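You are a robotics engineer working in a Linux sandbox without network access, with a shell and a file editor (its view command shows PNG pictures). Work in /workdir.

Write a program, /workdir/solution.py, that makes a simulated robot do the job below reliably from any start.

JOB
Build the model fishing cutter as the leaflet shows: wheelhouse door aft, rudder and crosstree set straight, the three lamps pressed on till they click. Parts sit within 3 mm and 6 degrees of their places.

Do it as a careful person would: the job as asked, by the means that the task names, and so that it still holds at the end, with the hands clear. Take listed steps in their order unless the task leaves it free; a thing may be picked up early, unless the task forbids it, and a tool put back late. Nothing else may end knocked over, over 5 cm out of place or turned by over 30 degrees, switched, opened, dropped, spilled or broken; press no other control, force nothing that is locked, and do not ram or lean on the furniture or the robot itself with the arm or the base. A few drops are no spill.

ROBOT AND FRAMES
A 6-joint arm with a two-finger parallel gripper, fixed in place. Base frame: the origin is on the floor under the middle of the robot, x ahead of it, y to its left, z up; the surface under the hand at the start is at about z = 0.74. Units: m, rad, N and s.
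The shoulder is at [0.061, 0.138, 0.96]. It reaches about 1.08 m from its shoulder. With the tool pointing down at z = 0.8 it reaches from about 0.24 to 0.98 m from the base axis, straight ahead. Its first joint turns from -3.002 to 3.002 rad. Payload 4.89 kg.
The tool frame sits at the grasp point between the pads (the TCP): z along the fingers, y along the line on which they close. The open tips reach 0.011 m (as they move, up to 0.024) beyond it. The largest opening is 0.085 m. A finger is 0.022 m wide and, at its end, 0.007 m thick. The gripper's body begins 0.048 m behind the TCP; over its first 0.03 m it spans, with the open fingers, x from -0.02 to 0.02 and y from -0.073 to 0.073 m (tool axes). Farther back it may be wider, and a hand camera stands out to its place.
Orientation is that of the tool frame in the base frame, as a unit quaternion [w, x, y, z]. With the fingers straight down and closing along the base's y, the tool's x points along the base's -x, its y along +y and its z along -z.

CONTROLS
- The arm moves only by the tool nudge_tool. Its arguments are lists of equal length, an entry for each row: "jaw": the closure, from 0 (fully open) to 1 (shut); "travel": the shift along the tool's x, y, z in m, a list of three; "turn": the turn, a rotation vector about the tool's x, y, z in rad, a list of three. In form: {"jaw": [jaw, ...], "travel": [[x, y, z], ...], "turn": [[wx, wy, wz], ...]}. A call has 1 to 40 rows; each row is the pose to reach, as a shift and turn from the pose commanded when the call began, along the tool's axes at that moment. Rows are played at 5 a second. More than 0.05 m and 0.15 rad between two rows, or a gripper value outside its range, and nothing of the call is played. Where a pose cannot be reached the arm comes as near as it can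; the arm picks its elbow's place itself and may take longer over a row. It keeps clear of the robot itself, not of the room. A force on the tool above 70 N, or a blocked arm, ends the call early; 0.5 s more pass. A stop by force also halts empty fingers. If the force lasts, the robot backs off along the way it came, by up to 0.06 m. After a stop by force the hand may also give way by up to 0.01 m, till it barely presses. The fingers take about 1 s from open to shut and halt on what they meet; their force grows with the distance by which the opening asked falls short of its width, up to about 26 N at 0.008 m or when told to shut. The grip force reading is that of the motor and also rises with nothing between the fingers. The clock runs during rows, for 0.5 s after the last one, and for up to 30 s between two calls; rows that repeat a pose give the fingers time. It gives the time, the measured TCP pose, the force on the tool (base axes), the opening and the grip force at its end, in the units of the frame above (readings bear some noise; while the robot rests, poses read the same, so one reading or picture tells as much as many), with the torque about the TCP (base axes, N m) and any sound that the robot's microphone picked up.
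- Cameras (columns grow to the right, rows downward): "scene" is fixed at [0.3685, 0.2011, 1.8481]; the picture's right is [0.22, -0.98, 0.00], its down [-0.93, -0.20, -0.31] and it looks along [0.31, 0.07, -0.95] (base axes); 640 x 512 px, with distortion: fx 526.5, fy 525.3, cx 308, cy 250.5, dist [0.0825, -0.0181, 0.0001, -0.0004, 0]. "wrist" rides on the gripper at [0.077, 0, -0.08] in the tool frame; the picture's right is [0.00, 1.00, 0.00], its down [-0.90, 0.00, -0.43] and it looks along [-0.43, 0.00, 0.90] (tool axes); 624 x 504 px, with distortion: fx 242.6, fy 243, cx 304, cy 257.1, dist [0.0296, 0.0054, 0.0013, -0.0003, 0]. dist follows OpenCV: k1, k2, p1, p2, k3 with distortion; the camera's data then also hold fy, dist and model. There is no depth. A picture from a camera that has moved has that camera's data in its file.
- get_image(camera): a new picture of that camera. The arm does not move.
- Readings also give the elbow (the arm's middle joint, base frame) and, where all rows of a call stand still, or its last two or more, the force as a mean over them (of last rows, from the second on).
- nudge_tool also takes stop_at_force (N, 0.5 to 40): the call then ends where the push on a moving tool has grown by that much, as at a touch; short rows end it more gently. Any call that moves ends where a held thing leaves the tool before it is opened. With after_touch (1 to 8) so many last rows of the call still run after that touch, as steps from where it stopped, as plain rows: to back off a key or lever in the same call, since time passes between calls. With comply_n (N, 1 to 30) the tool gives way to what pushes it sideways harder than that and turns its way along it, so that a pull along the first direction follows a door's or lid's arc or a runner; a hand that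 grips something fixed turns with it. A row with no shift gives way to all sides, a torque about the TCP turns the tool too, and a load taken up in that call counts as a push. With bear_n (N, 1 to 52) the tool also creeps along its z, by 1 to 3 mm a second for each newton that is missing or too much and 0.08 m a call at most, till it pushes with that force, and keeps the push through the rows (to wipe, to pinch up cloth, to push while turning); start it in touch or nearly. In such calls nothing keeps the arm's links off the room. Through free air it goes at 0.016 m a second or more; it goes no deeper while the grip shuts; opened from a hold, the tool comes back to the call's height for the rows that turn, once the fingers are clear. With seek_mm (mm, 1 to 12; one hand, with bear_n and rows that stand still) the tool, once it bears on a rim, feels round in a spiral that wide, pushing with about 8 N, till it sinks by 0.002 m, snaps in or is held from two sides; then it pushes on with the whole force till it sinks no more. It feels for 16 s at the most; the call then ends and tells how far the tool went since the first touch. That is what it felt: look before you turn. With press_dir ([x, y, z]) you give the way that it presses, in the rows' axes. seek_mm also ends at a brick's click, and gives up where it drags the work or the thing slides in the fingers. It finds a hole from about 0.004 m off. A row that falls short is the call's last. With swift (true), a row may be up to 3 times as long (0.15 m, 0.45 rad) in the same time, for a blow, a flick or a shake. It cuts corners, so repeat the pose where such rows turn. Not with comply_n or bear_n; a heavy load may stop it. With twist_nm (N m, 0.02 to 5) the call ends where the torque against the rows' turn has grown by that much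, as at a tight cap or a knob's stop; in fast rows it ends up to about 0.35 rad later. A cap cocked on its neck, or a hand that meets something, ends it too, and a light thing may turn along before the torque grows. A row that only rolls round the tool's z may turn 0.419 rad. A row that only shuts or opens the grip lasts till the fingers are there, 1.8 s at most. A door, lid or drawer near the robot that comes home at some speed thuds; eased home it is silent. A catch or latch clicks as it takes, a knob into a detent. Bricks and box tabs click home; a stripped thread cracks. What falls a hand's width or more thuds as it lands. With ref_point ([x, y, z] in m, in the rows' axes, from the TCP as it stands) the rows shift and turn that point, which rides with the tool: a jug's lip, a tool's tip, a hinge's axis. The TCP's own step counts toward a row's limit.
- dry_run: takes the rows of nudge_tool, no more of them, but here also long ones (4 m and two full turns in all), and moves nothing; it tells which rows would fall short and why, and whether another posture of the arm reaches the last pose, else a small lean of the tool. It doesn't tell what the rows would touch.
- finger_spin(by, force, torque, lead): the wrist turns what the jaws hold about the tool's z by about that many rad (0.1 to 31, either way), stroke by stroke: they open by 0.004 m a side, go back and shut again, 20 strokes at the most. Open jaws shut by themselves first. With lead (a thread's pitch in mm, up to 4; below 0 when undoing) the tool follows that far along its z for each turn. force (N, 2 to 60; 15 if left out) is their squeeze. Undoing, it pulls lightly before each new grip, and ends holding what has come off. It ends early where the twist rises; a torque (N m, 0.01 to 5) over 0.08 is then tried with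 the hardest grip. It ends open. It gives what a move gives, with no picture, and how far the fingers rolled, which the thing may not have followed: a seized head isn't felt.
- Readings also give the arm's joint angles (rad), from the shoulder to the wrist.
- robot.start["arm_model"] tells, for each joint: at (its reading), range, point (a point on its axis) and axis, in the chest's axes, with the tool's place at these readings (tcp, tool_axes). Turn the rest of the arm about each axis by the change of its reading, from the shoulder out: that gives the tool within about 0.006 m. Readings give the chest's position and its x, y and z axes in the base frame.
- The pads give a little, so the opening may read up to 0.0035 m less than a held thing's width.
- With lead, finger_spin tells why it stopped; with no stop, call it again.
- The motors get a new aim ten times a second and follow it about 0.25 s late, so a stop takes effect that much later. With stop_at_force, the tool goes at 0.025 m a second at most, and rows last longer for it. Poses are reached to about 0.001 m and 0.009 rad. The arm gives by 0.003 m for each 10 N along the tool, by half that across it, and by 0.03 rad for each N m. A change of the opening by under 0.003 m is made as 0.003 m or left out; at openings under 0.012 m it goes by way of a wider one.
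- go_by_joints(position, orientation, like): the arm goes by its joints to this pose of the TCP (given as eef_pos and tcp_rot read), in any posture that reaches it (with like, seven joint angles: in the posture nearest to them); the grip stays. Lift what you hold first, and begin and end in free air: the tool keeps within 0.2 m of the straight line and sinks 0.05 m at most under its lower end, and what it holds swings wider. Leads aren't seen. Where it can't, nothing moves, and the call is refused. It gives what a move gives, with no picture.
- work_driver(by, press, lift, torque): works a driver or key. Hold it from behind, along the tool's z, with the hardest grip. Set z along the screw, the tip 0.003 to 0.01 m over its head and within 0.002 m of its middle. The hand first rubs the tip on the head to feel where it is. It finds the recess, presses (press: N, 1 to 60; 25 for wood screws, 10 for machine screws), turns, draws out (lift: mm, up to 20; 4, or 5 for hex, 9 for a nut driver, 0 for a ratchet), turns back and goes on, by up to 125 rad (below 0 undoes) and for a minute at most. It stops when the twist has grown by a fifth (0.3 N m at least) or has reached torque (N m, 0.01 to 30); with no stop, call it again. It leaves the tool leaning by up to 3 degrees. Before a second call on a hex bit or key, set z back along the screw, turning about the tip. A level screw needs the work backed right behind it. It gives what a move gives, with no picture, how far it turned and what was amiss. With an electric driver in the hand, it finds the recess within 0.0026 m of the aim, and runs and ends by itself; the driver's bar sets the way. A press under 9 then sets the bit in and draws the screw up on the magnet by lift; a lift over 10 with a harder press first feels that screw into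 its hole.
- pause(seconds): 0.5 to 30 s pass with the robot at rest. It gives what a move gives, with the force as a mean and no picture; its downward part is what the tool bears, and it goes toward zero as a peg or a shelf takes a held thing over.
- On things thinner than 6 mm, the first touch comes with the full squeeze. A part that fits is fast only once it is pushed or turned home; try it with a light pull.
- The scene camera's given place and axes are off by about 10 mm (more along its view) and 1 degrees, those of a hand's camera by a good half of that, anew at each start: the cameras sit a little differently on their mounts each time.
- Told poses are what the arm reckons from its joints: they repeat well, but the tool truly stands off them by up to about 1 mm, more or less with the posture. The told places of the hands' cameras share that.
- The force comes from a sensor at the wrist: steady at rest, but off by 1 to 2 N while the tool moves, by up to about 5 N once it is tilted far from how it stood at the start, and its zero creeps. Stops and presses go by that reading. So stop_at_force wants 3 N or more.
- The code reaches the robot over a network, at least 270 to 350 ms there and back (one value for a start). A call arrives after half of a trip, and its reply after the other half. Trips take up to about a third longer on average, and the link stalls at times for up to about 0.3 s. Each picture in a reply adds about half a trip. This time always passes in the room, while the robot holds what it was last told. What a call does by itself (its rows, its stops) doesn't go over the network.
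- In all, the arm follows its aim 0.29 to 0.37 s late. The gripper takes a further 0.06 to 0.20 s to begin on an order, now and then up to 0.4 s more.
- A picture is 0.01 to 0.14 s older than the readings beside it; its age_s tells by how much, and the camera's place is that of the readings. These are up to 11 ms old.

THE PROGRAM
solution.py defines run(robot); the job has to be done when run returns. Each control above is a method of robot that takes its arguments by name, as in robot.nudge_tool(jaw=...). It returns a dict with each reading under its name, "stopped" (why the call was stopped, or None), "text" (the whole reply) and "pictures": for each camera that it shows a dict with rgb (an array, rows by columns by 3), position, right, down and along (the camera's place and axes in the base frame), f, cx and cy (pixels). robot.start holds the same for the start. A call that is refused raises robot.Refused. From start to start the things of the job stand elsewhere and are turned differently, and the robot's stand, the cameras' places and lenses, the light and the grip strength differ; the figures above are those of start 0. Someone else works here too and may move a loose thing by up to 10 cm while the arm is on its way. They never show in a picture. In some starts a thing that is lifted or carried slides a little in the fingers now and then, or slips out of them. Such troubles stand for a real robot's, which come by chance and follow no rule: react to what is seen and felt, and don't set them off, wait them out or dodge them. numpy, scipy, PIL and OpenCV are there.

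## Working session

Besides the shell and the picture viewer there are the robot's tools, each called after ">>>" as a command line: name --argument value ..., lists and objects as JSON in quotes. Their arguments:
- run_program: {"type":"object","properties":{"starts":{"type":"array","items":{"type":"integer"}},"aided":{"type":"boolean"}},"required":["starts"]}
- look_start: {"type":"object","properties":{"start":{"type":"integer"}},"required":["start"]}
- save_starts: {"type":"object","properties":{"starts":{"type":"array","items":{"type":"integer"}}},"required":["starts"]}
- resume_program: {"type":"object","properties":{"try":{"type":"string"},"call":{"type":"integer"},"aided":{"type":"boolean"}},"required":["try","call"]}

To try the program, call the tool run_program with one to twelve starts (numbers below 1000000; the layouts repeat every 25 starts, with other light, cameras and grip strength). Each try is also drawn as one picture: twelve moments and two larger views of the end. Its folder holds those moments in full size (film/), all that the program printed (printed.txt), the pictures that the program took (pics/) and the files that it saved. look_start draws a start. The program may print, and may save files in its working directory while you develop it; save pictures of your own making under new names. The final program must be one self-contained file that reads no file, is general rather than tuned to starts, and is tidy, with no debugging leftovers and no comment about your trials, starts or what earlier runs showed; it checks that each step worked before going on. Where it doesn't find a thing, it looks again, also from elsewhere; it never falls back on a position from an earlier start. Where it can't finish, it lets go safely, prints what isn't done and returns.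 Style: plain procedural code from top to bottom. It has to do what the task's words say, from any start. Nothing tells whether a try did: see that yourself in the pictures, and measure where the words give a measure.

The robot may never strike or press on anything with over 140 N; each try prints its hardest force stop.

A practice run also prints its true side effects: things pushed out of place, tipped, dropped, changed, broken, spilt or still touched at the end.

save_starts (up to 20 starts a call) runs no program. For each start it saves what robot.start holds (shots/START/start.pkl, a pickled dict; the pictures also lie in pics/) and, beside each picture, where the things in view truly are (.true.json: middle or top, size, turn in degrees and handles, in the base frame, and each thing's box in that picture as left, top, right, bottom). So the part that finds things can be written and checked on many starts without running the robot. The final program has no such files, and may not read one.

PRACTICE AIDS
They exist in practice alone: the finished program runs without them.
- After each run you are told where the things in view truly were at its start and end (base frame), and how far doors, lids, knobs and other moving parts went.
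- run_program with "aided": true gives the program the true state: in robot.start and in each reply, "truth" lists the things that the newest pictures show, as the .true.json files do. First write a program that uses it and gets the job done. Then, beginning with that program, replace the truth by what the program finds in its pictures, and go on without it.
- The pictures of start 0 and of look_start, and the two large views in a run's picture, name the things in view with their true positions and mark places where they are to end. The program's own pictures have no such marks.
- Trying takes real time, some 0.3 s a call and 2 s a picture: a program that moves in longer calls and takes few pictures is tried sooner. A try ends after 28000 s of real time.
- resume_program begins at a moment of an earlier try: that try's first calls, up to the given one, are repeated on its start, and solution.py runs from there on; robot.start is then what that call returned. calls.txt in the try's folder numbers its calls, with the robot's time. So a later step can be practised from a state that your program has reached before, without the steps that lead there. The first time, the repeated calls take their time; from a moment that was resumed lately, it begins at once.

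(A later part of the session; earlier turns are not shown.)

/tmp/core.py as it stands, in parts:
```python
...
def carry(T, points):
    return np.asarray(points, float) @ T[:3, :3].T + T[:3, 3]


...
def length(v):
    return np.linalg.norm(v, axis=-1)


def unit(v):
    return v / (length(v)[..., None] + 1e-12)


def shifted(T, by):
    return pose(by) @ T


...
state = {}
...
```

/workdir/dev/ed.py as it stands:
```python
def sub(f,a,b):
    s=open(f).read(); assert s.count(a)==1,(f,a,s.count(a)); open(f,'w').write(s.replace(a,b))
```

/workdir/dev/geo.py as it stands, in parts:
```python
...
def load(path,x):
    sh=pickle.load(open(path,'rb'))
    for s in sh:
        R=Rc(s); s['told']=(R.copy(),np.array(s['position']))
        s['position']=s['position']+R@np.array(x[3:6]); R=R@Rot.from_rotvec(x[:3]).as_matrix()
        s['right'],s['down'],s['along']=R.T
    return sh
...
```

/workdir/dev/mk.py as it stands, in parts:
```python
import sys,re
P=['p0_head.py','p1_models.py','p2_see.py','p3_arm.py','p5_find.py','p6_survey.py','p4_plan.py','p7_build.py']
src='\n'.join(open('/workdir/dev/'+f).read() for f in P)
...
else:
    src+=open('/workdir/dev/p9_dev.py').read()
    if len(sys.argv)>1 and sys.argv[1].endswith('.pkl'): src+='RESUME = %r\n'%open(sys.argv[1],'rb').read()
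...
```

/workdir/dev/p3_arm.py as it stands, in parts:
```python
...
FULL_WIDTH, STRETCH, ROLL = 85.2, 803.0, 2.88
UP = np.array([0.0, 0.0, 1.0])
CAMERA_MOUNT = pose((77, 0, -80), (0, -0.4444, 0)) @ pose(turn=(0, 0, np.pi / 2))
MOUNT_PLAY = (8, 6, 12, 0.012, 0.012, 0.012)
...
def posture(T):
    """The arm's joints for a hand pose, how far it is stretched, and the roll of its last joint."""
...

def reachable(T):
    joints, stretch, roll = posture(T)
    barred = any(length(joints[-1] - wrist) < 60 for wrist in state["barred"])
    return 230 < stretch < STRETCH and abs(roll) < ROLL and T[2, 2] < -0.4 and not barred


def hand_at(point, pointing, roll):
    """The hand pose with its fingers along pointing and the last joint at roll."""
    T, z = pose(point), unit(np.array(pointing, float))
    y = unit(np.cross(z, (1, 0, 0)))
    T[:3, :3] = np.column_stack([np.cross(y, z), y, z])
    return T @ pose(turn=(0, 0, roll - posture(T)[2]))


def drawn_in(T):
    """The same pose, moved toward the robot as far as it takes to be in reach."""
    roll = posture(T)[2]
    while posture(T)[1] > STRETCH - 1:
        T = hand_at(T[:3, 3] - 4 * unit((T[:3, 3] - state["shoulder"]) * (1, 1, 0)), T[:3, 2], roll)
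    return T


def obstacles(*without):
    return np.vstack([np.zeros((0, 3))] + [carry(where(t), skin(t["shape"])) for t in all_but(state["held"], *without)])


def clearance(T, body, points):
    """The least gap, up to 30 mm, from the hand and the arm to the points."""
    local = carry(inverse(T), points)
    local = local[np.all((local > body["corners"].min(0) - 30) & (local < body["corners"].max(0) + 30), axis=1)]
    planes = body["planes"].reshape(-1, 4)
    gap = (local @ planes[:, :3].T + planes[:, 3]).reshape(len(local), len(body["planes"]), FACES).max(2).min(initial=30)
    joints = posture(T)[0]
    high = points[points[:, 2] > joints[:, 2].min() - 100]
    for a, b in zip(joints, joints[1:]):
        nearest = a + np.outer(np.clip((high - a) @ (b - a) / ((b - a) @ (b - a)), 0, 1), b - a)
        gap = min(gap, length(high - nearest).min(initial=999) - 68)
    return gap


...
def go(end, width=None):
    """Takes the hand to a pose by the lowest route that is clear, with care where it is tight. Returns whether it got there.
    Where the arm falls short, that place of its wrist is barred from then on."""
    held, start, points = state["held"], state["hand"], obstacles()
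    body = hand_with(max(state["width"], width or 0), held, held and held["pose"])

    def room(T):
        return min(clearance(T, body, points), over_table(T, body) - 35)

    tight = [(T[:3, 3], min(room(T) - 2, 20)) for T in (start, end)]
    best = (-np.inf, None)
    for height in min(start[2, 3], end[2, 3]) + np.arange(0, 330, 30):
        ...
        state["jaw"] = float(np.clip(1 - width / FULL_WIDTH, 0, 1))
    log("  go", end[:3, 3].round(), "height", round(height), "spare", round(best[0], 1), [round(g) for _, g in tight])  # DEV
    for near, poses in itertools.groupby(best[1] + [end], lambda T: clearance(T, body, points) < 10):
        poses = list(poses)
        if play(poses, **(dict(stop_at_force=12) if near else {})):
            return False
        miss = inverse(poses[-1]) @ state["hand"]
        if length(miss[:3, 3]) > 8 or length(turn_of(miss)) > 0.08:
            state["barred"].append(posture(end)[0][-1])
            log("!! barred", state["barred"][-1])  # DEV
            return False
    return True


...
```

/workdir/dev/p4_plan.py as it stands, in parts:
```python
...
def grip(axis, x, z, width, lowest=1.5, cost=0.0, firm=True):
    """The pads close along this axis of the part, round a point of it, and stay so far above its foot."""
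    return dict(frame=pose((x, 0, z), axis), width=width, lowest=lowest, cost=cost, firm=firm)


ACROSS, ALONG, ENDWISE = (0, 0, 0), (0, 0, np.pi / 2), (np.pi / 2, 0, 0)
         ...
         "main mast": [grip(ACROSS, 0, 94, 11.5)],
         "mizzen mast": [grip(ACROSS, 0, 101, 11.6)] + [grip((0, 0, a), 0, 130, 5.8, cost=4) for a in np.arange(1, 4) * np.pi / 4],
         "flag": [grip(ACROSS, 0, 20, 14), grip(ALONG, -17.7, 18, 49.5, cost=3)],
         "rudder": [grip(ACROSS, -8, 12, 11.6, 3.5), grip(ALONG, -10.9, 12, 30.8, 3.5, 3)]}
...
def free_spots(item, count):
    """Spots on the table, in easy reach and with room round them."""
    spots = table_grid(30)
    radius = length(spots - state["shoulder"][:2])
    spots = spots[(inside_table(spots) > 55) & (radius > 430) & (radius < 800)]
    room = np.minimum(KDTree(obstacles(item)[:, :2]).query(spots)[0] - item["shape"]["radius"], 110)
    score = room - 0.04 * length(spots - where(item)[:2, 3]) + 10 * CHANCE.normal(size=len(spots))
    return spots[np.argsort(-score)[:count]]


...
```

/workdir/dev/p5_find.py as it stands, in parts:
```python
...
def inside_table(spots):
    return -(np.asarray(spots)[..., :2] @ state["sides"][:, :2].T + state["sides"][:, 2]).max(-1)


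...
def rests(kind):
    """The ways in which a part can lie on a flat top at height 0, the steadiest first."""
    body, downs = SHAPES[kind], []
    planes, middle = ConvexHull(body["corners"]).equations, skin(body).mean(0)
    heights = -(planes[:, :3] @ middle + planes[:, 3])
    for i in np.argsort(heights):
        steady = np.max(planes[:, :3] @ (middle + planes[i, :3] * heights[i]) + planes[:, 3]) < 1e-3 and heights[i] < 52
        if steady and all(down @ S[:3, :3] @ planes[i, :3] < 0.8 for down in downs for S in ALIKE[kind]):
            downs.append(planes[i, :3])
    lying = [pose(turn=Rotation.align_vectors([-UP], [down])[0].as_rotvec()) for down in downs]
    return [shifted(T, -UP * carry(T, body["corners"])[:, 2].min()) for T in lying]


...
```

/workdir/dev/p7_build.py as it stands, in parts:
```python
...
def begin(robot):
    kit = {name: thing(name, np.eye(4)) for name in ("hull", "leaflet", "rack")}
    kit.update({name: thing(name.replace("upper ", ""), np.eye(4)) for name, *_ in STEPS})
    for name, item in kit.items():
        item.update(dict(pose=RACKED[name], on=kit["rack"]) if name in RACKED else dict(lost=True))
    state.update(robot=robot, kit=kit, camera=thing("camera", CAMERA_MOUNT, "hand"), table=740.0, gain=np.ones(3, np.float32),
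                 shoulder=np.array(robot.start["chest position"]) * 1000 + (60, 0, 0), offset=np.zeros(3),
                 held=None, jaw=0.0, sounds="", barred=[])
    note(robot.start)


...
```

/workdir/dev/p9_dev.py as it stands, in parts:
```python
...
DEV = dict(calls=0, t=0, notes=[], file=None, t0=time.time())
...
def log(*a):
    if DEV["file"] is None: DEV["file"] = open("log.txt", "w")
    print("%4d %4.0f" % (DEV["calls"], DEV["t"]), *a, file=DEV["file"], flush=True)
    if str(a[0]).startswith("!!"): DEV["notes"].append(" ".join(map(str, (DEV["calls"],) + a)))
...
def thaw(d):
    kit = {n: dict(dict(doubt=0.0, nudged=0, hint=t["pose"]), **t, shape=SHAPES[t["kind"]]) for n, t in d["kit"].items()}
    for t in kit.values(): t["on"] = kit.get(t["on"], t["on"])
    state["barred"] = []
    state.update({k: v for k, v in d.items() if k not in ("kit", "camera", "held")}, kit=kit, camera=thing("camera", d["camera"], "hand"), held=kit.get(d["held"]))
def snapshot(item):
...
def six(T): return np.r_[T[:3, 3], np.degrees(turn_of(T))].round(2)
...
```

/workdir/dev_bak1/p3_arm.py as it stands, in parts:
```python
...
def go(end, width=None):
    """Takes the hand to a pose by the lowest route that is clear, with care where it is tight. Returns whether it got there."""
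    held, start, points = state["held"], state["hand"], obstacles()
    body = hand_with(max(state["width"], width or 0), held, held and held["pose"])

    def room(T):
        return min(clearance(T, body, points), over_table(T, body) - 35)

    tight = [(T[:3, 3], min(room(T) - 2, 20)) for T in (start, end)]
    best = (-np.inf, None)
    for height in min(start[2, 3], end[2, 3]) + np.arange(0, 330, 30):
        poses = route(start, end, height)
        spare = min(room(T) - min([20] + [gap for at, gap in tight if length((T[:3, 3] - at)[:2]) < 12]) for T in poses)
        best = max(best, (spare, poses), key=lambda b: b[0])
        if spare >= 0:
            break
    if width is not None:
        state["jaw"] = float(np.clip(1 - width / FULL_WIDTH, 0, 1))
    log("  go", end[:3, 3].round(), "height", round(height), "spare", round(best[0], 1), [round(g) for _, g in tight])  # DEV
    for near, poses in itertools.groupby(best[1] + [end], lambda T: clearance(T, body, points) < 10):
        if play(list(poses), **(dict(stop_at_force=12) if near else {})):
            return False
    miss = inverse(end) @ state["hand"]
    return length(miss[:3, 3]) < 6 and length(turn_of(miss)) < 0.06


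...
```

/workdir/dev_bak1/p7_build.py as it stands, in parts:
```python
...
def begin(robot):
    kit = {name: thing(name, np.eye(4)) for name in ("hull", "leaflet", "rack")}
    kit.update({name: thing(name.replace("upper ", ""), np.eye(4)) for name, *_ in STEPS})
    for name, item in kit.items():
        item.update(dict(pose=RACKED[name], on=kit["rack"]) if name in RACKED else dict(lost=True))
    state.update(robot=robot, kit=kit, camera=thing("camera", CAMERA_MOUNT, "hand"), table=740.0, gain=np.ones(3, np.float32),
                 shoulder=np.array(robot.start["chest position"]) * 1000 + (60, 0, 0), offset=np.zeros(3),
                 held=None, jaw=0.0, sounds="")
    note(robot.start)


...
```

```bash
cd /workdir/dev; cat p2_see.py; cat t13.py t38.py
```

```text
# ---------------------------------------------------------------- what a camera should see

SHADOW = 20
CHANCE = np.random.default_rng(0)
state = {}


def thing(kind, at, on=None):
    """on is what the pose is given in: None for the base frame, "hand", or another thing."""
    return dict(kind=kind, shape=SHAPES[kind], pose=at, hint=at, on=on, lost=False, fell=False, clicked=False, nudged=0, doubt=0.0)


def base_of(item):
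    return base_of(item["on"]) if isinstance(item["on"], dict) else item


def is_lost(item):
    return base_of(item)["lost"]


def known():
    return [item for item in state["kit"].values() if not is_lost(item)]


def riders(item):
    above = [other for other in state["kit"].values() if other["on"] is item]
    return above + [rider for other in above for rider in riders(other)]


def all_but(*items):
    return [other for other in known() if not any(other is item for item in items)]


def where(item, view=None):
    if item["on"] is None:
        return item["pose"]
    if isinstance(item["on"], str):
        return (view or state)["hand"] @ item["pose"]
    return where(item["on"], view) @ item["pose"]


def pixels(view, points):
    p = carry(inverse(where(view["camera"], view)), points)
    depth = np.maximum(p[..., 2], 1.0)
    x, y = np.clip(p[..., 0] / depth, -3, 3), np.clip(p[..., 1] / depth, -3, 3)
    (k1, k2, p1, p2, k3), r = view["dist"], x * x + y * y
    gain = 1 + r * (k1 + r * (k2 + r * k3))
    u = x * gain + 2 * p1 * x * y + p2 * (r + 2 * x * x)
    v = y * gain + p1 * (r + 2 * y * y) + 2 * p2 * x * y
    uv = np.stack([u, v], -1) * np.diag(view["lens"])[:2] + view["lens"][:2, 2]
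    return np.where((p[..., 2:] > 10) & (r[..., None] < 4), uv, -1e3)


def rays(view, uv):
    flat = cv2.undistortPoints(np.array(uv, float).reshape(-1, 1, 2), view["lens"], view["dist"]).reshape(-1, 2)
    return unit(np.c_[flat, np.ones(len(flat))] @ where(view["camera"], view)[:3, :3].T)


def eye(view):
    return where(view["camera"], view)[:3, 3]


def at_height(view, uv, z):
    d = rays(view, uv)
    return eye(view) + d * ((z - eye(view)[2]) / np.minimum(d[:, 2], -0.05))[:, None]


def in_picture(view, uv, border=2):
    h, w = view["rgb"].shape[:2]
    return np.all((uv > border) & (uv < (w - 1 - border, h - 1 - border)), axis=-1)


def colour_at(view, uv):
    flat = np.asarray(uv, np.float32).reshape(-1, 2)
    rows = np.resize(flat, (len(flat) // 1000 + 1, 1000, 2))
    found = cv2.remap(view["rgb"], rows, None, cv2.INTER_LINEAR, borderMode=cv2.BORDER_REPLICATE)
    return found.reshape(-1, 3)[:len(flat)].reshape(np.shape(uv)[:-1] + (3,))


def cast(view, directions, things):
    """Distance, colour and index of the thing (-1 for the table) that each ray from the camera meets."""
    origin = eye(view)
    depth = (state["table"] - 1.5 - origin[2]) / np.minimum(directions[:, 2], -1e-3)
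    colour = np.tile(np.array(CLOTH, float), (len(directions), 1))
    owner = np.full(len(directions), -1)
    for k, item in enumerate(things):
        body, T = item["shape"], where(item, view)
        to = carry(T, body["middle"]) - origin
        near = np.flatnonzero((directions @ to) ** 2 > to @ to - body["radius"] ** 2)
        if not len(near):
            continue
        o, d = (origin - T[:3, 3]) @ T[:3, :3], directions[near] @ T[:3, :3]
        to = body["middles"] - o
        ray, part = np.nonzero((d @ to.T) ** 2 > np.sum(to * to, 1) - body["radii"] ** 2)
        normals = body["planes"][:, :, :3]
        slope = (normals[part] @ d[ray, :, None])[:, :, 0] + 1e-12
        t = -(normals @ o + body["planes"][:, :, 3])[part] / slope
        entries = np.where(slope < 0, t, -np.inf)
        face, enter = entries.argmax(1), entries.max(1)
        hit = np.flatnonzero((enter < np.where(slope > 0, t, np.inf).min(1)) & (enter > 0) & (enter < depth[near[ray]]))
        hit = hit[np.argsort(-enter[hit])]
        upward = normals[part[hit], face[hit]] @ T[2, :3]
        seen = near[ray[hit]]
        depth[seen], owner[seen] = enter[hit], k
        lit = body["colours"][part[hit]]
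        colour[seen] = np.maximum(lit - ((25 + 0.33 * lit.mean(1)) * (1 - np.maximum(upward, -0.3)))[:, None], 0)
    return depth, colour, owner


def outline(view, item, things):
    """The item's edges that should show: own coordinates, normal in the picture, step in colour across."""
    T, samples = where(item, view), item["shape"]["edges"]
    points, along = carry(T, samples[:, :3]), samples[:, 3:6] @ T[:3, :3].T
    across = np.cross(along, unit(points - eye(view)))
    points = points + unit(across) * samples[:, 6:]
    index = np.flatnonzero(in_picture(view, pixels(view, points), 4) & (length(across) > 0.15))
    points, along, sight = points[index], along[index], points[index] - eye(view)
    side = unit(across[index]) * length(sight)[:, None] / view["lens"][0, 0]
    depth, colour, owner = cast(view, unit(np.vstack([sight, sight - side, sight + side])), things + view["fingers"])
    colour[owner < 0] -= SHADOW
    n = len(index)
    step = colour[2 * n:] - colour[n:2 * n]
    good = (depth[:n] > length(sight) - 1.5) & (np.nan_to_num(length(step)) > 18)
    uv = pixels(view, points)
    normal = unit(pixels(view, points + along * 0.1) - uv)[:, ::-1] * (1, -1)
    normal *= np.sign(np.sum(normal * (pixels(view, points + side) - uv), 1))[:, None]
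    return dict(points=carry(inverse(T), points[good]), uv=uv[good], normal=normal[good], step=step[good], index=index[good])


def edge_strength(view, uv, normal, step):
    change = colour_at(view, uv + normal) - colour_at(view, uv - normal)
    wanted = np.sum(change * unit(step), -1)
    other_hue = np.std(change - wanted[..., None] * unit(step), -1)
    return (wanted - 0.6 * other_hue) / (0.45 * length(step) + 20)


def snap(view, edges, reach):
    """How far along its normal each edge really lies in the picture, and how clear it is there."""
    offsets = np.arange(-reach - 1, reach + 1.01, 0.5)
    normal = edges["normal"][:, None]
    strength = edge_strength(view, edges["uv"][:, None] + normal * offsets[:, None], normal, edges["step"][:, None])
    before, here, after = strength[:, :-2], strength[:, 1:-1], strength[:, 2:]
    peaks = np.where((here >= before) & (here > after), np.minimum(here, 1.2), 0) * np.exp(-0.5 * (offsets[1:-1] / reach) ** 2)
    rows, best = np.arange(len(peaks)), peaks.argmax(1)
    a, b, c = before[rows, best], here[rows, best], after[rows, best]
    offset = offsets[best + 1] + np.clip(0.25 * (a - c) / np.minimum(a - 2 * b + c, -1e-6), -0.5, 0.5)
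    return offset, np.where((peaks[rows, best] > 0) & (b > 0.12), np.minimum(b, 1.0), 0)


def displaced(T, about, step):
    middle = carry(T, about)
    return pose(middle + step[:3], step[3:]) @ shifted(T, -middle)


def fit(views, shown, free, reaches=(5, 3, 2, 1.5)):
    """Moves the free things, each given with six standard deviations in the axes of what it is on, till the edges
    of the shown things lie on those in the views. Returns the share of each shown thing's edges that was found."""
    first, things = [item["pose"] for item, _ in free], all_but(*shown) + shown
    spread = np.array([s for _, s in free], float).ravel()
    used, x = np.flatnonzero(spread), np.zeros(np.count_nonzero(spread))

    def settle(values):
        full = np.zeros(len(spread))
        full[used] = values * spread[used]
        for (item, _), T, step in zip(free, first, full.reshape(-1, 6)):
            item["pose"] = displaced(T, item["shape"]["middle"], step)

    def misses(values):
        settle(values)
        return np.concatenate([np.sum((pixels(v, carry(where(item, v), e["points"])) - e["uv"]) * e["normal"], 1) - offset
                               for v, item, e, offset, _ in matches])

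    for reach in reaches:
        matches = []
        for view, item in itertools.product(views, shown):
            edges = outline(view, item, things)
            matches.append((view, item, edges) + snap(view, edges, reach))
        trust = np.concatenate([m[4] for m in matches])
        miss = misses(x)
        slopes = np.array([(misses(x + 1e-3 * e) - miss) / 1e-3 for e in np.eye(len(x))]).reshape(len(x), -1).T
        step = np.zeros(len(x))
        for scale in (reach / 2, reach / 3, reach / 4, reach / 4):
            weight = trust / (1 + ((miss + slopes @ step) / scale) ** 2) / scale ** 2 / 4
            weighted = slopes.T * weight
            step = -np.linalg.solve(weighted @ slopes + np.eye(len(x)), weighted @ miss + x)
        x = x + step
    found = (np.abs(misses(x)) < 1.0) & (trust > 0)
    owner = np.concatenate([np.full(len(m[3]), i % len(shown)) for i, m in enumerate(matches)])
    return [found[owner == i].sum() / max(np.sum(owner == i), 20) for i in range(len(shown))]



def refit(views, item, spread, tries, reaches=(8, 5, 3, 2, 1.5)):
    """Fits the item from its present pose and from others round it, and keeps the best."""
    first, best = item["pose"], (-1, None)
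    for k in range(tries):
        item["pose"] = displaced(first, item["shape"]["middle"], CHANCE.normal(size=6) * spread * (k > 0))
        share = fit(views, [item], [(item, spread)], reaches)[0]
        best = max(best, (share, item["pose"]), key=lambda b: b[0])
    item["pose"] = best[1]
    return best[0]


def best_views(views, item, count):
    """Those of the views that show the item largest."""
    others, sizes = all_but(item, *riders(item)), []
    for view in views:
        points = carry(where(item, view), CHANCE.permutation(item["shape"]["edges"])[:80, :3])
        distance = length(points - eye(view))
        free = cast(view, unit(points - eye(view)), others + view["fingers"])[0] > distance - 3
        share = np.mean(free & in_picture(view, pixels(view, points)))
        sizes.append(share / distance.mean() * (share > 0.35))
    return [views[i] for i in np.argsort(sizes)[::-1][:count] if sizes[i]]
exec(open('h.py').read())
for s in map(int,sys.argv[1:]):
    thaw(pickle.load(open('/tmp/state%d.pkl'%s,'rb')))
    out=[]; t0=time.time()
    for name,*_ in STEPS:
        item=state['kit'][name]; carrier,_,depth=step_of(item); txt=name[:8]
        for k in range(4):
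            plan,direct=plan_move(item,seat_of(item),depth)
            if plan is None: txt+=' NONE'; break
            txt+=' %s%d/%d(%.1f)'%('' if direct else 'R',*np.degrees([lean(where(item)@plan['hand']),lean(plan['end']@plan['hand'])]).round(),plan['cost'])
            if direct: break
            item.update(pose=plan['end'],on=None)
        item.update(pose=plan['end'] if plan and direct else seat_of(item),on=None); attach(item,carrier)
        out.append(txt)
    print(s,round(time.time()-t0),' | '.join(out),flush=True)
exec(open('h.py').read())
cases=pickle.load(open('/tmp/cases.pkl','rb'))
ims=[]
for i in map(int,sys.argv[1:]):
    r,kind,ns,old=cases[i]
    fs=['/workdir/runs/%s/v%04d.pkl'%(r,n) for n in ns]
    views=[loadv(f) for f in fs]
    for v in views: v['camera']=state['camera']
    item=[t for t in state['kit'].values() if t['kind']==kind and t['lost']][0]
    locate(views,item,0.45)
    t0=time.time(); p,d=plan_move(item,seat_of(item),step_of(item)[2]); t1=time.time(); q=plan_rescue(item)
    print(i,kind,'move',p and (round(p['cost'],1),d),round(t1-t0),'s rescue',q and (round(q['width'],1),six(q['hand']),round(np.degrees(lean(where(item)@q['hand'])))),round(time.time()-t1),'s',flush=True)
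    if q:
        v=best_views(views,item,1)[0]; H=where(item)@q['hand']; c=pixels(v,carry(where(item),item['shape']['middle'])).astype(int); R=60
        P=np.pad(np.clip(v['rgb'],0,255).astype(np.uint8),((R,R),(R,R),(0,0))); im=cv2.resize(P[c[1]:c[1]+2*R,c[0]:c[0]+2*R],(360,360),interpolation=cv2.INTER_CUBIC)
        for s in finger_solids(q['width']+6)[:2]:
            uv=(pixels(v,carry(H,s['corners']))-c+R)*3
            for a,b in itertools.combinations(range(8),2):
                if np.sum(np.abs(s['corners'][a]-s['corners'][b])>0.01)==1: cv2.line(im,tuple(uv[a].astype(int).tolist()),tuple(uv[b].astype(int).tolist()),(255,0,255),1)
        ims.append(im)
sheet(ims,4,'a.png')
```

```bash
cd /workdir/dev; ls ../runs/022*; python - <<'E'
import pickle,glob,numpy as np
np.set_printoptions(precision=2,suppress=True,linewidth=200)
f=sorted(glob.glob('../runs/022_start*/lim.pkl'))[0]
L=pickle.load(open(f,'rb'))
print(len(L))
for r in L:
    print(r[0],r[1],r[2],r[3],None if r[4] is None else round(float(r[4]),2),str(r[5])[:80], None if r[6] is None else np.array(r[6])[[1,2,3,4,5]].round().astype(int).tolist())
E
```

```text
../runs/022_start0:
calls.txt
film
film.png
lim.pkl
pics
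printed.txt
solution.py

../runs/022_start56:
calls.txt
film
film.png
lim.pkl
pics
printed.txt
solution.py
59
-1 (0, 0) 780 450 -1.98 the arm would meet the robot's body [[132, -180, 1363], [6, -124, 1363], [-72, -302, 1022], [51, -356, 1022], [11, -447, 1022]]
-1 (0, 0) 780 550 -1.93 the arm would meet the robot's body [[120, -234, 1336], [-9, -186, 1336], [-91, -406, 1022], [35, -453, 1022], [0, -547, 1022]]
-1 (0, 0) 780 650 -2.01 the arm would meet the robot's body [[76, -292, 1298], [-49, -233, 1298], [-167, -486, 1022], [-45, -542, 1022], [-88, -633, 1022]]
-1 (0, 0) 780 750 -2.22 the arm would meet the robot's body [[-21, -335, 1245], [-130, -251, 1245], [-325, -508, 1022], [-219, -589, 1022], [-279, -669, 1022]]
-1 (0, 0) 900 450 -2.02 the arm would meet the robot's body [[175, -80, 1384], [51, -19, 1384], [-84, -297, 1142], [37, -355, 1142], [-7, -445, 1142]]
-1 (0, 0) 900 550 -1.97 the arm would meet the robot's body [[144, -158, 1369], [16, -105, 1369], [-107, -400, 1142], [17, -452, 1142], [-22, -544, 1142]]
-1 (0, 0) 900 650 -1.97 the arm would meet the robot's body [[112, -234, 1337], [-16, -181, 1337], [-147, -494, 1142], [-23, -546, 1142], [-62, -638, 1142]]
-1 (0, 0) 900 750 -2.06 the arm would meet the robot's body [[54, -306, 1286], [-68, -241, 1286], [-239, -563, 1142], [-121, -626, 1142], [-168, -714, 1142]]
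-1 (0, 0) 1050 450 -1.98 the arm would meet the robot's body [[207, -8, 1382], [81, 48, 1382], [-72, -302, 1292], [51, -356, 1292], [11, -447, 1292]]
-1 (0, 0) 1050 550 -2.01 the arm would meet the robot's body [[163, -105, 1382], [38, -47, 1382], [-123, -393, 1292], [-1, -450, 1292], [-43, -540, 1292]]
-1 (0, 0) 1050 650 -1.93 the arm would meet the robot's body [[137, -188, 1358], [8, -140, 1358], [-127, -502, 1292], [-2, -549, 1292], [-37, -643, 1292]]
-1 (0, 0) 1050 750 -2.02 the arm would meet the robot's body [[78, -282, 1306], [-47, -222, 1306], [-217, -575, 1292], [-96, -633, 1292], [-139, -723, 1292]]
-1 (0.8, 0) 780 550 -1.98 the arm would meet the robot's body [[84, -290, 1299], [-43, -235, 1299], [-58, -271, 909], [64, -325, 909], [33, -398, 969]]
-1 (0.8, 0) 780 650 -2.07 the arm would meet the robot's body [[47, -311, 1280], [-74, -245, 1280], [-133, -352, 908], [-15, -416, 908], [-53, -486, 969]]
-1 (0.8, 0) 780 750 -2.23 the arm would meet the robot's body [[-20, -331, 1249], [-130, -247, 1249], [-247, -400, 907], [-141, -482, 907], [-189, -545, 969]]
-1 (0.8, 0) 900 550 -1.94 the arm would meet the robot's body [[150, -149, 1372], [22, -98, 1372], [-47, -276, 1029], [77, -324, 1029], [48, -399, 1089]]
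-1 (0.8, 0) 900 650 -1.91 the arm would meet the robot's body [[132, -210, 1348], [2, -164, 1348], [-74, -378, 1028], [52, -423, 1028], [26, -498, 1089]]
-1 (0.8, 0) 900 750 -1.99 the arm would meet the robot's body [[91, -272, 1313], [-35, -216, 1313], [-143, -462, 1027], [-21, -516, 1027], [-53, -588, 1089]]
-1 (0.8, 0) 900 850 -2.11 the arm would meet the robot's body [[26, -324, 1265], [-92, -253, 1265], [-253, -520, 1027], [-138, -589, 1027], [-179, -657, 1089]]
-1 (0.8, 0) 1050 450 -1.95 the arm would meet the robot's body [[250, 106, 1350], [121, 156, 1350], [-8, -173, 1181], [117, -222, 1181], [87, -298, 1239]]
-1 (0.8, 0) 1050 550 -1.9 the arm would meet the robot's body [[203, -8, 1383], [73, 37, 1383], [-36, -280, 1179], [90, -323, 1179], [64, -399, 1239]]
-1 (0.8, 0) 1050 650 -2.03 the arm would meet the robot's body [[155, -120, 1380], [31, -58, 1380], [-118, -359, 1178], [2, -419, 1178], [-34, -490, 1239]]
-1 (0.8, 0) 1050 750 -1.91 the arm would meet the robot's body [[139, -192, 1355], [9, -147, 1355], [-106, -477, 1177], [21, -521, 1177], [-5, -595, 1239]]
-1 (0.8, 0) 1050 850 -1.99 the arm would meet the robot's body [[88, -274, 1311], [-38, -218, 1311], [-189, -554, 1177], [-66, -609, 1177], [-99, -681, 1239]]
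-1 (0, 0.8) 780 450 -1.93 the arm would meet the robot's body [[130, -206, 1350], [1, -158, 1350], [-68, -341, 1011], [57, -388, 1011], [25, -473, 969]]
-1 (0, 0.8) 780 550 -1.99 the arm would meet the robot's body [[95, -263, 1319], [-31, -208, 1319], [-126, -422, 1005], [-3, -476, 1005], [-41, -561, 969]]
-1 (0, 0.8) 780 650 -2.07 the arm would meet the robot's body [[46, -314, 1278], [-75, -247, 1278], [-208, -491, 1001], [-90, -555, 1001], [-136, -638, 969]]
-1 (0, 0.8) 900 450 -2.01 the arm would meet the robot's body [[158, -115, 1380], [34, -56, 1380], [-95, -330, 1131], [26, -387, 1131], [-12, -469, 1089]]
-1 (0, 0.8) 900 550 -1.91 the arm would meet the robot's body [[142, -184, 1359], [12, -138, 1359], [-91, -436, 1125], [35, -480, 1125], [5, -568, 1089]]
-1 (0, 0.8) 900 650 -1.99 the arm would meet the robot's body [[95, -259, 1322], [-31, -203, 1322], [-168, -510, 1121], [-45, -565, 1121], [-84, -652, 1089]]
-1 (0, 0.8) 900 750 -2.09 the arm would meet the robot's body [[32, -324, 1266], [-87, -255, 1266], [-269, -569, 1117], [-153, -636, 1117], [-201, -719, 1089]]
-1 (0, 0.8) 1050 450 -2.01 the arm would meet the robot's body [[191, -47, 1385], [66, 12, 1385], [-95, -330, 1281], [26, -387, 1281], [-12, -469, 1239]]
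-1 (0, 0.8) 1050 550 -2.03 the arm would meet the robot's body [[148, -135, 1377], [24, -74, 1377], [-142, -414, 1275], [-22, -473, 1275], [-63, -557, 1239]]
-1 (0, 0.8) 1050 650 -1.95 the arm would meet the robot's body [[124, -213, 1347], [-5, -162, 1347], [-147, -519, 1271], [-23, -569, 1271], [-58, -657, 1239]]
-1 (0, 0.8) 1050 750 -2.01 the arm would meet the robot's body [[70, -300, 1291], [-54, -240, 1291], [-222, -594, 1267], [-101, -651, 1267], [-143, -738, 1239]]
-1 (0, -0.8) 780 450 -1.92 the arm would meet the robot's body [[120, -238, 1333], [-10, -191, 1333], [-62, -334, 972], [64, -380, 972], [29, -474, 969]]
-1 (0, -0.8) 780 550 -2.01 the arm would meet the robot's body [[80, -283, 1305], [-45, -225, 1305], [-133, -412, 971], [-11, -468, 971], [-54, -559, 969]]
-1 (0, -0.8) 780 650 -2.13 the arm would meet the robot's body [[19, -323, 1266], [-97, -250, 1266], [-235, -468, 971], [-122, -540, 971], [-175, -624, 969]]
-1 (0, -0.8) 900 450 -2.04 the arm would meet the robot's body [[144, -139, 1376], [21, -76, 1376], [-101, -317, 1092], [18, -378, 1092], [-27, -467, 1089]]
-1 (0, -0.8) 900 550 -1.93 the arm would meet the robot's body [[132, -200, 1353], [3, -152, 1353], [-99, -426, 1091], [26, -473, 1091], [-9, -566, 1089]]
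-1 (0, -0.8) 900 650 -1.97 the arm would meet the robot's body [[96, -268, 1316], [-31, -214, 1316], [-157, -509, 1091], [-34, -562, 1091], [-73, -654, 1089]]
-1 (0, -0.8) 900 750 -2.14 the arm would meet the robot's body [[16, -327, 1261], [-101, -253, 1261], [-290, -551, 1091], [-177, -623, 1091], [-231, -708, 1089]]
-1 (0, -0.8) 1050 450 -2.04 the arm would meet the robot's body [[187, -54, 1385], [64, 9, 1385], [-101, -317, 1242], [18, -378, 1242], [-27, -467, 1239]]
-1 (0, -0.8) 1050 550 -2.01 the arm would meet the robot's body [[148, -137, 1376], [23, -78, 1376], [-133, -412, 1241], [-11, -468, 1241], [-54, -559, 1239]]
-1 (0, -0.8) 1050 650 -1.93 the arm would meet the robot's body [[127, -214, 1347], [-2, -165, 1347], [-136, -518, 1241], [-11, -565, 1241], [-47, -659, 1239]]
-1 (0, -0.8) 1050 750 -2.02 the arm would meet the robot's body [[70, -298, 1292], [-54, -239, 1292], [-222, -589, 1241], [-101, -647, 1241], [-144, -737, 1239]]
-1 (-0.5, 0) 780 450 -1.96 the arm would meet the robot's body [[113, -234, 1337], [-15, -181, 1337], [-112, -418, 1040], [11, -469, 1040], [-23, -552, 996]]
-1 (-0.5, 0) 780 550 -2.01 the arm would meet the robot's body [[77, -293, 1297], [-49, -234, 1297], [-173, -503, 1040], [-52, -560, 1040], [-89, -641, 996]]
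-1 (-0.5, 0) 780 650 -2.22 the arm would meet the robot's body [[-22, -338, 1240], [-132, -255, 1240], [-336, -524, 1041], [-229, -605, 1041], [-283, -676, 996]]
-1 (-0.5, 0) 900 450 -1.96 the arm would meet the robot's body [[142, -163, 1368], [15, -110, 1368], [-112, -418, 1160], [11, -469, 1160], [-23, -552, 1116]]
-1 (-0.5, 0) 900 550 -1.97 the arm would meet the robot's body [[110, -240, 1333], [-18, -187, 1333], [-153, -512, 1160], [-29, -564, 1160], [-64, -646, 1116]]
-1 (-0.5, 0) 900 650 -2.06 the arm would meet the robot's body [[50, -314, 1278], [-72, -250, 1278], [-247, -580, 1161], [-129, -643, 1161], [-171, -722, 1116]]
-1 (-0.5, 0) 1050 450 -2.04 the arm would meet the robot's body [[153, -122, 1380], [30, -59, 1380], [-145, -403, 1310], [-26, -463, 1310], [-67, -544, 1266]]
-1 (-0.5, 0) 1050 550 -1.93 the arm would meet the robot's body [[132, -202, 1352], [3, -155, 1352], [-132, -520, 1310], [-7, -567, 1310], [-38, -651, 1266]]
-1 (-0.5, 0) 1050 650 -2.02 the arm would meet the robot's body [[70, -299, 1292], [-54, -239, 1292], [-224, -592, 1311], [-103, -650, 1311], [-142, -731, 1266]]
1 (0, 0) 1050 450 1.78 the arm would meet the robot's body [[-64, -79, 1382], [71, -51, 1382], [-8, 323, 1292], [-139, 295, 1292], [-159, 393, 1292]]
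1 (0.8, 0) 1050 450 0.73 the arm would meet the robot's body [[-157, -10, 1350], [-64, -112, 1350], [198, 125, 1181], [108, 224, 1181], [168, 279, 1239]]
1 (0.8, 0) 1050 550 1.86 the arm would meet the robot's body [[-61, -76, 1383], [71, -37, 1383], [-23, 284, 1179], [-152, 246, 1179], [-175, 322, 1239]]
1 (0, -0.8) 1050 450 2.04 the arm would meet the robot's body [[-59, -71, 1385], [64, -9, 1385], [-100, 317, 1242], [-220, 257, 1242], [-265, 346, 1239]]
```

```bash
cd /workdir; tail -40 solution.py
```

```text
            cv2.circle(im, (int(q[0] * 8), int(q[1] * 8)), 7, (0, 0, 255) if (b > 0 and abs(a) < 1) else (255, 0, 255), -1, cv2.LINE_AA, 3)
    cv2.imwrite("o%04d_%s_%s.jpg" % (view["n"], name, shown[0]["kind"].replace(" ", "_")), im[:, :, ::-1])
def six(T): return np.r_[T[:3, 3], np.degrees(turn_of(T))].round(2)
class counting:
    def __init__(self, robot): self.robot = robot
    def __getattr__(self, name):
        a = getattr(self.robot, name)
        if name in ("nudge_tool", "get_image", "pause", "go_by_joints", "dry_run"):
            DEV["calls"] += 1
            def call(**k):
                r = a(**k); DEV["truth"] = r.get("truth"); return r
            return call
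        return a
def report():
    print("; ".join(DEV["notes"])[-900:]); print("calls", DEV["calls"], "sim", round(DEV["t"]), "real", round(time.time() - DEV["t0"]))
    pickle.dump(frozen(), open("end.pkl", "wb"))

import re
def run(robot):
    begin(robot)
    rows_out = []
    for sign in (-1, 1):
      for d in ((0, 0), (0.8, 0), (0, 0.8), (0, -0.8), (-0.5, 0)):
        res = ""
        for z in (780, 900, 1050):
            for r in (450, 550, 650, 750, 850):
                bs = sign * np.r_[0, 0.5, 1.0, np.linspace(1.2, 2.4, 31)]
                P = [hand_at(polar(b, r, z), pose(turn=(0, 0, b))[:3, :3] @ (d[0], d[1], -1), 0) for b in bs]
                if not 230 < posture(P[0])[1] < 800: res += "   - "; continue
                rows = [inverse(state["hand"]) @ T for T in P]
                t = robot.dry_run(jaw=[0]*len(rows), travel=[(row[:3, 3] / 1000).tolist() for row in rows], turn=[turn_of(row).tolist() for row in rows])["text"]
                m = re.search(r"\(row (\d+): ([^;]*)", t)
                if m:
                    T = P[int(m.group(1)) - 1]; j = posture(T)[0]; side = j[0] - state["shoulder"]; sw = np.arctan2(-side[0], side[1])
                    res += "%5.2f" % sw + ("" if "body" in m.group(2) else "*")
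                    rows_out.append((sign, d, z, r, sw, m.group(2), j))
                else: res += "  ok "
            res += " |"
        print(sign, d, res)
    pickle.dump(rows_out, open("lim.pkl", "wb"))
```

```bash
cd /workdir/dev; cat > t39.py <<'E'
import pickle,glob,numpy as np
np.set_printoptions(precision=2,suppress=True,linewidth=200)
L=pickle.load(open('../runs/022_start0/lim.pkl','rb'))
J=np.array([r[6] for r in L])[:,:,:2]; sg=np.array([r[0] for r in L])
def rot(J,a):
    c,s=np.cos(a)[:,None],np.sin(a)[:,None]; P=J-(60,0)
    return np.stack([c*P[...,0]-s*P[...,1],s*P[...,0]+c*P[...,1]],-1)+(60,0)
Jp=rot(J,-sg*0.04)
def dist(J,p):
    a,b=J[:,:-1],J[:,1:]; d=b-a
    t=np.clip(((p-a)*d).sum(-1)/((d*d).sum(-1)+1e-9),0,1)
    return np.linalg.norm(a+d*t[...,None]-p,axis=-1)
res=[]
for x in range(-300,50,5):
  for y in range(-300,50,5):
    f,o=dist(J,np.array([x,y])).min(1),dist(Jp,np.array([x,y])).min(1)
    m=(f+o)/2; res.append((m.std(),x,y,m.mean(),f.max(),o.min()))
res.sort()
for r in res[:10]: print(np.array(r))
p=np.array(res[0][1:3]); print(np.c_[dist(J,p).min(1),dist(Jp,p).min(1),dist(J,p).argmin(1)].round().T)
E
python t39.py
```

```text
[   8.29 -105.   -165.     92.54  104.99   68.14]
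[   8.37 -105.   -160.     94.83  103.96   63.96]
[   8.4  -110.   -160.     98.38  108.69   66.93]
[   8.42 -100.   -165.     89.05  102.89   65.61]
[   8.46 -110.   -165.     96.12  107.28   70.93]
[   8.64 -100.   -160.     91.37  100.16   61.26]
[   8.68 -115.   -160.    102.02  113.42   70.13]
[   8.76 -105.   -170.     90.29  109.5    72.42]
[   8.77 -100.   -170.     86.77  107.49   70.04]
[   8.85 -110.   -155.    100.69  110.32   63.08]
[[ 85.  97.  88.  90.  77.  89.  88.  85.  85.  80.  97.  81.  94.  86.  86.  94. 100.  87.  89.  98. 102.  74. 102.  86.  97.  85.  88.  79. 102.  84.  92.  79.  76.  92.  91.  98.  85.  85.  72.
   97.  89.  88.  72.  80.  96.  90.  90.  89.  94.  90.  89.  91.  72.  98.  90.  95.  67.  99. 105.]
 [ 94. 106.  98.  95.  85.  97.  97.  94.  94.  89. 105.  91. 103.  94.  91. 102. 109.  96.  97. 105. 111.  83. 110.  95. 105.  94.  96.  88. 110.  92. 100.  88.  85. 101. 100. 107.  94.  92.  81.
  105.  98.  96.  81.  88. 104.  99.  98.  99.  99.  98.  98.  99.  81. 106.  99.  98.  68. 102. 108.]
 [  2.   2.   1.   1.   2.   2.   2.   1.   2.   2.   2.   2.   1.   1.   1.   2.   2.   1.   1.   2.   2.   2.   2.   1.   2.   1.   1.   2.   2.   1.   1.   2.   2.   2.   1.   2.   1.   1.   2.
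    2.   1.   1.   2.   2.   2.   1.   2.   1.   1.   2.   2.   1.   2.   2.   2.   0.   1.   0.   0.]]
```

```bash
cd /workdir/dev; cat > t39.py <<'E'
import pickle,glob,numpy as np
from scipy.optimize import least_squares
np.set_printoptions(precision=2,suppress=True,linewidth=200)
L=pickle.load(open('../runs/022_start0/lim.pkl','rb'))
J=np.array([r[6] for r in L]); sg=np.array([r[0] for r in L])
def rot(J,a):
    c,s=np.cos(a)[:,None],np.sin(a)[:,None]; P=J-(60,0,0)
    return np.stack([c*P[...,0]-s*P[...,1],s*P[...,0]+c*P[...,1],P[...,2]],-1)+(60,0,0)
Jp=rot(J,-sg*0.04)
t=np.linspace(0,1,40)
def dist(J,v):
    P=J[:,:3,None]+(J[:,1:4]-J[:,:3])[:,:,None]*t[:,None]
    c=np.stack([v[0]+v[2]*(P[...,2]-1300)/1000,v[1]+v[3]*(P[...,2]-1300)/1000],-1)
    return (np.linalg.norm(P[...,:2]-c,axis=-1).min(2)-v[4:7]).min(1)
best=[]
rng=np.random.default_rng(0)
for k in range(60):
    r=least_squares(lambda v:(dist(J,v)+dist(Jp,v))/2,np.array([-105,-165,0,0,90,90,90])+rng.normal(size=7)*(30,30,100,100,20,20,20))
    best.append((r.fun.std(),r.x))
best.sort(key=lambda b:b[0])
for b in best[:6]: print(round(b[0],2),b[1])
v=best[0][1]; print(dist(J,v).round(), dist(Jp,v).round())
E
python t39.py; python - <<'E'
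import pickle,glob,numpy as np
for f in sorted(glob.glob('/tmp/state*.pkl')):
    d=pickle.load(open(f,'rb')); c=d['corners']-(60,0)
    b=[np.arctan2(t['pose'][1,3],t['pose'][0,3]-60) for t in d['kit'].values() if t['on'] is None]
    print(f,np.arctan2(c[:,1],c[:,0]).round(2),np.hypot(*c.T).round(),'parts',np.round([min(b),max(b)],2))
E
```

```text
0.25 [ 60.9   -7.47  -7.57 -17.58 134.31 -21.96   4.39]
7.68 [ -99.56 -173.49  -26.1   -31.5   107.21  -65.4    83.93]
7.68 [ -99.55 -173.49  -26.05  -31.54  107.22   81.27   83.93]
7.68 [ -99.54 -173.5   -26.    -31.47  107.24   43.5    83.91]
7.68 [ -99.57 -173.48  -26.1   -31.51  107.2  -199.18   83.95]
7.68 [ -99.57 -173.48  -26.05  -31.48  107.2    75.15   83.95]
[-0.  0. -0.  0. -0. -0. -0.  0. -0. -0.  0. -0. -0.  0.  0. -0.  0. -0.  0. -1.  0. -0.  0. -0.  0. -0.  0. -0.  0. -0.  0. -0. -0. -0. -0.  0. -0.  0.  0.  0. -0.  0. -0. -0.  0. -0. -0. -0.  0.
 -0. -0.  0. -0.  0. -0.  0.  1.  0. -0.] [-0.  0. -0.  0. -0.  0.  0. -0. -1. -0.  0. -0. -0. -0.  0.  0.  0. -0.  0. -1.  0. -0.  0. -0.  0. -0. -0. -0.  0. -0.  0. -0. -0.  0. -0.  0. -0.  0. -0.  0. -0.  0. -0. -0.  0. -0.  0. -0.  0.
  0.  0. -0. -0.  0. -0. -0.  2. -0. -1.]
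/tmp/state0.pkl [-0.84 -0.32  0.73  1.25] [ 467. 1102. 1412.  998.] parts [-0.35  0.88]
/tmp/state1.pkl [-1.78 -1.33 -0.36  0.07] [ 880. 1422. 1336.  733.] parts [-1.49 -0.51]
/tmp/state10.pkl [-1.89 -1.41 -0.42  0.03] [ 941. 1434. 1249.  625.] parts [-1.57 -0.63]
/tmp/state11.pkl [ 0.94 -1.14 -0.63  0.43] [ 612.  878. 1358. 1203.] parts [-0.88  0.34]
/tmp/state2.pkl [-1.88 -1.41 -0.41  0.03] [ 940. 1433. 1248.  624.] parts [-1.54 -0.59]
/tmp/state3.pkl [-1.86 -1.38 -0.38  0.08] [ 903. 1411. 1271.  663.] parts [-1.56 -0.45]
/tmp/state4.pkl [-1.8  -1.32 -0.31  0.16] [ 814. 1355. 1312.  740.] parts [-1.53 -0.23]
/tmp/state5.pkl [-1.88 -1.41 -0.41  0.03] [ 939. 1431. 1248.  626.] parts [-1.66 -0.59]
/tmp/state6.pkl [-1.9  -1.44 -0.45 -0.03] [ 985. 1464. 1235.  593.] parts [-1.68 -0.73]
/tmp/state7.pkl [-1.88 -1.41 -0.41  0.03] [ 943. 1435. 1249.  624.] parts [-1.66 -0.63]
/tmp/state8.pkl [-1.88 -1.41 -0.41  0.03] [ 941. 1435. 1251.  626.] parts [-1.65 -0.61]
/tmp/state9.pkl [-1.86 -1.38 -0.38  0.08] [ 897. 1405. 1266.  659.] parts [-1.51 -0.52]
```

```bash
cd /workdir/dev; rm -rf ../dev_bak2; cp -r . ../dev_bak2; cat > e1.py <<'E'
from ed import sub
f='p3_arm.py'
sub(f,'''UP = np.array([0.0, 0.0, 1.0])
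''','''UP, POST = np.array([0.0, 0.0, 1.0]), np.array([-105.0, -165.0])
''')
sub(f,'''def reachable(T):
    joints, stretch, roll = posture(T)
    barred = any(length(joints[-1] - wrist) < 60 for wrist in state["barred"])
    return 230 < stretch < STRETCH and abs(roll) < ROLL and T[2, 2] < -0.4 and not barred
''','''def distance_to(a, b, points):
    """How far the points are from the line between a and b."""
    share = np.clip((points - a) @ (b - a) / ((b - a) @ (b - a) + 1e-9), 0, 1)
    return length(points - a - np.multiply.outer(share, b - a))


def off_post(joints):
    """The room between the arm and the post that rises from the robot's own body."""
    return min(distance_to(a[:2], b[:2], POST) for a, b in zip(joints, joints[1:4])) - 105


def reachable(T):
    joints, stretch, roll = posture(T)
    return 230 < stretch < STRETCH and abs(roll) < ROLL and T[2, 2] < -0.4 and off_post(joints) > 0
''')
sub(f,'''    """The same pose, moved toward the robot as far as it takes to be in reach."""
    roll = posture(T)[2]
    while posture(T)[1] > STRETCH - 1:
        T = hand_at(T[:3, 3] - 4 * unit((T[:3, 3] - state["shoulder"]) * (1, 1, 0)), T[:3, 2], roll)
    return T
''','''    """The same pose, moved toward the robot or toward its front as far as it takes to be in reach."""
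    for _ in range(200):
        joints, stretch, roll = posture(T)
        if stretch < STRETCH - 1 and off_post(joints) > 0:
            break
        out = unit((T[:3, 3] - state["shoulder"]) * (1, 1, 0))
        way = -out if stretch >= STRETCH - 1 else np.cross(out, UP) * np.sign(out[1])
        T = hand_at(T[:3, 3] + 4 * way, T[:3, 2], roll)
    return T
''')
sub(f,'''    for a, b in zip(joints, joints[1:]):
        nearest = a + np.outer(np.clip((high - a) @ (b - a) / ((b - a) @ (b - a)), 0, 1), b - a)
        gap = min(gap, length(high - nearest).min(initial=999) - 68)
    return gap
''','''    return min([gap] + [distance_to(a, b, high).min(initial=999) - 68 for a, b in zip(joints, joints[1:])])
''')
sub(f,'''    """Takes the hand to a pose by the lowest route that is clear, with care where it is tight. Returns whether it got there.
    Where the arm falls short, that place of its wrist is barred from then on."""
''','''    """Takes the hand to a pose by the lowest route that is clear, with care where it is tight. Returns whether it got there."""
''')
sub(f,'''            state["barred"].append(posture(end)[0][-1])
            log("!! barred", state["barred"][-1])  # DEV
''','''            log("!! short", six(miss))  # DEV
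''')
sub('p7_build.py',''', sounds="", barred=[])''',''', sounds="")''')
sub('p9_dev.py','''    state["barred"] = []
''','')
sub('p5_find.py','''    """The ways in which a part can lie on a flat top at height 0, the steadiest first."""''','''    """The ways in which a part can lie on a flat top, with its middle over the origin, the steadiest first."""''')
sub('p5_find.py','''    return [shifted(T, -UP * carry(T, body["corners"])[:, 2].min()) for T in lying]''','''    return [shifted(T, -np.r_[carry(T, body["middle"])[:2], carry(T, body["corners"])[:, 2].min()]) for T in lying]''')
f='p4_plan.py'
sub(f,'''         "mizzen mast": [grip(ACROSS, 0, 101, 11.6)] + [grip((0, 0, a), 0, 130, 5.8, cost=4) for a in np.arange(1, 4) * np.pi / 4],
''','''         "mizzen mast": [grip(ACROSS, 0, 101, 11.6), grip(ALONG, 0, 32, 11.6, cost=1, firm=False)]
         + [grip((0, 0, a), 0, 130, 5.8, cost=4) for a in np.arange(1, 4) * np.pi / 4],
''')
sub(f,'''    spots = spots[(inside_table(spots) > 55) & (radius > 430) & (radius < 800)]
    room = np.minimum(KDTree(obstacles(item)[:, :2]).query(spots)[0] - item["shape"]["radius"], 110)
''','''    spots = spots[(inside_table(spots) > 60 + item["shape"]["radius"]) & (radius > 430) & (radius < 800)]
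    room = np.minimum(KDTree(obstacles(item)[:, :2]).query(spots)[0], inside_table(spots)) - item["shape"]["radius"]
    room = np.minimum(room, 110)
''')
E
python e1.py; grep -n "barred" p*.py; grep -n "OPEN_TO_LEAVE, STAND_OFF" p*.py
```

```text
p4_plan.py:29:OPEN_TO_LEAVE, STAND_OFF, MOST_LEAN = 9.0, 50.0, 1.12
```

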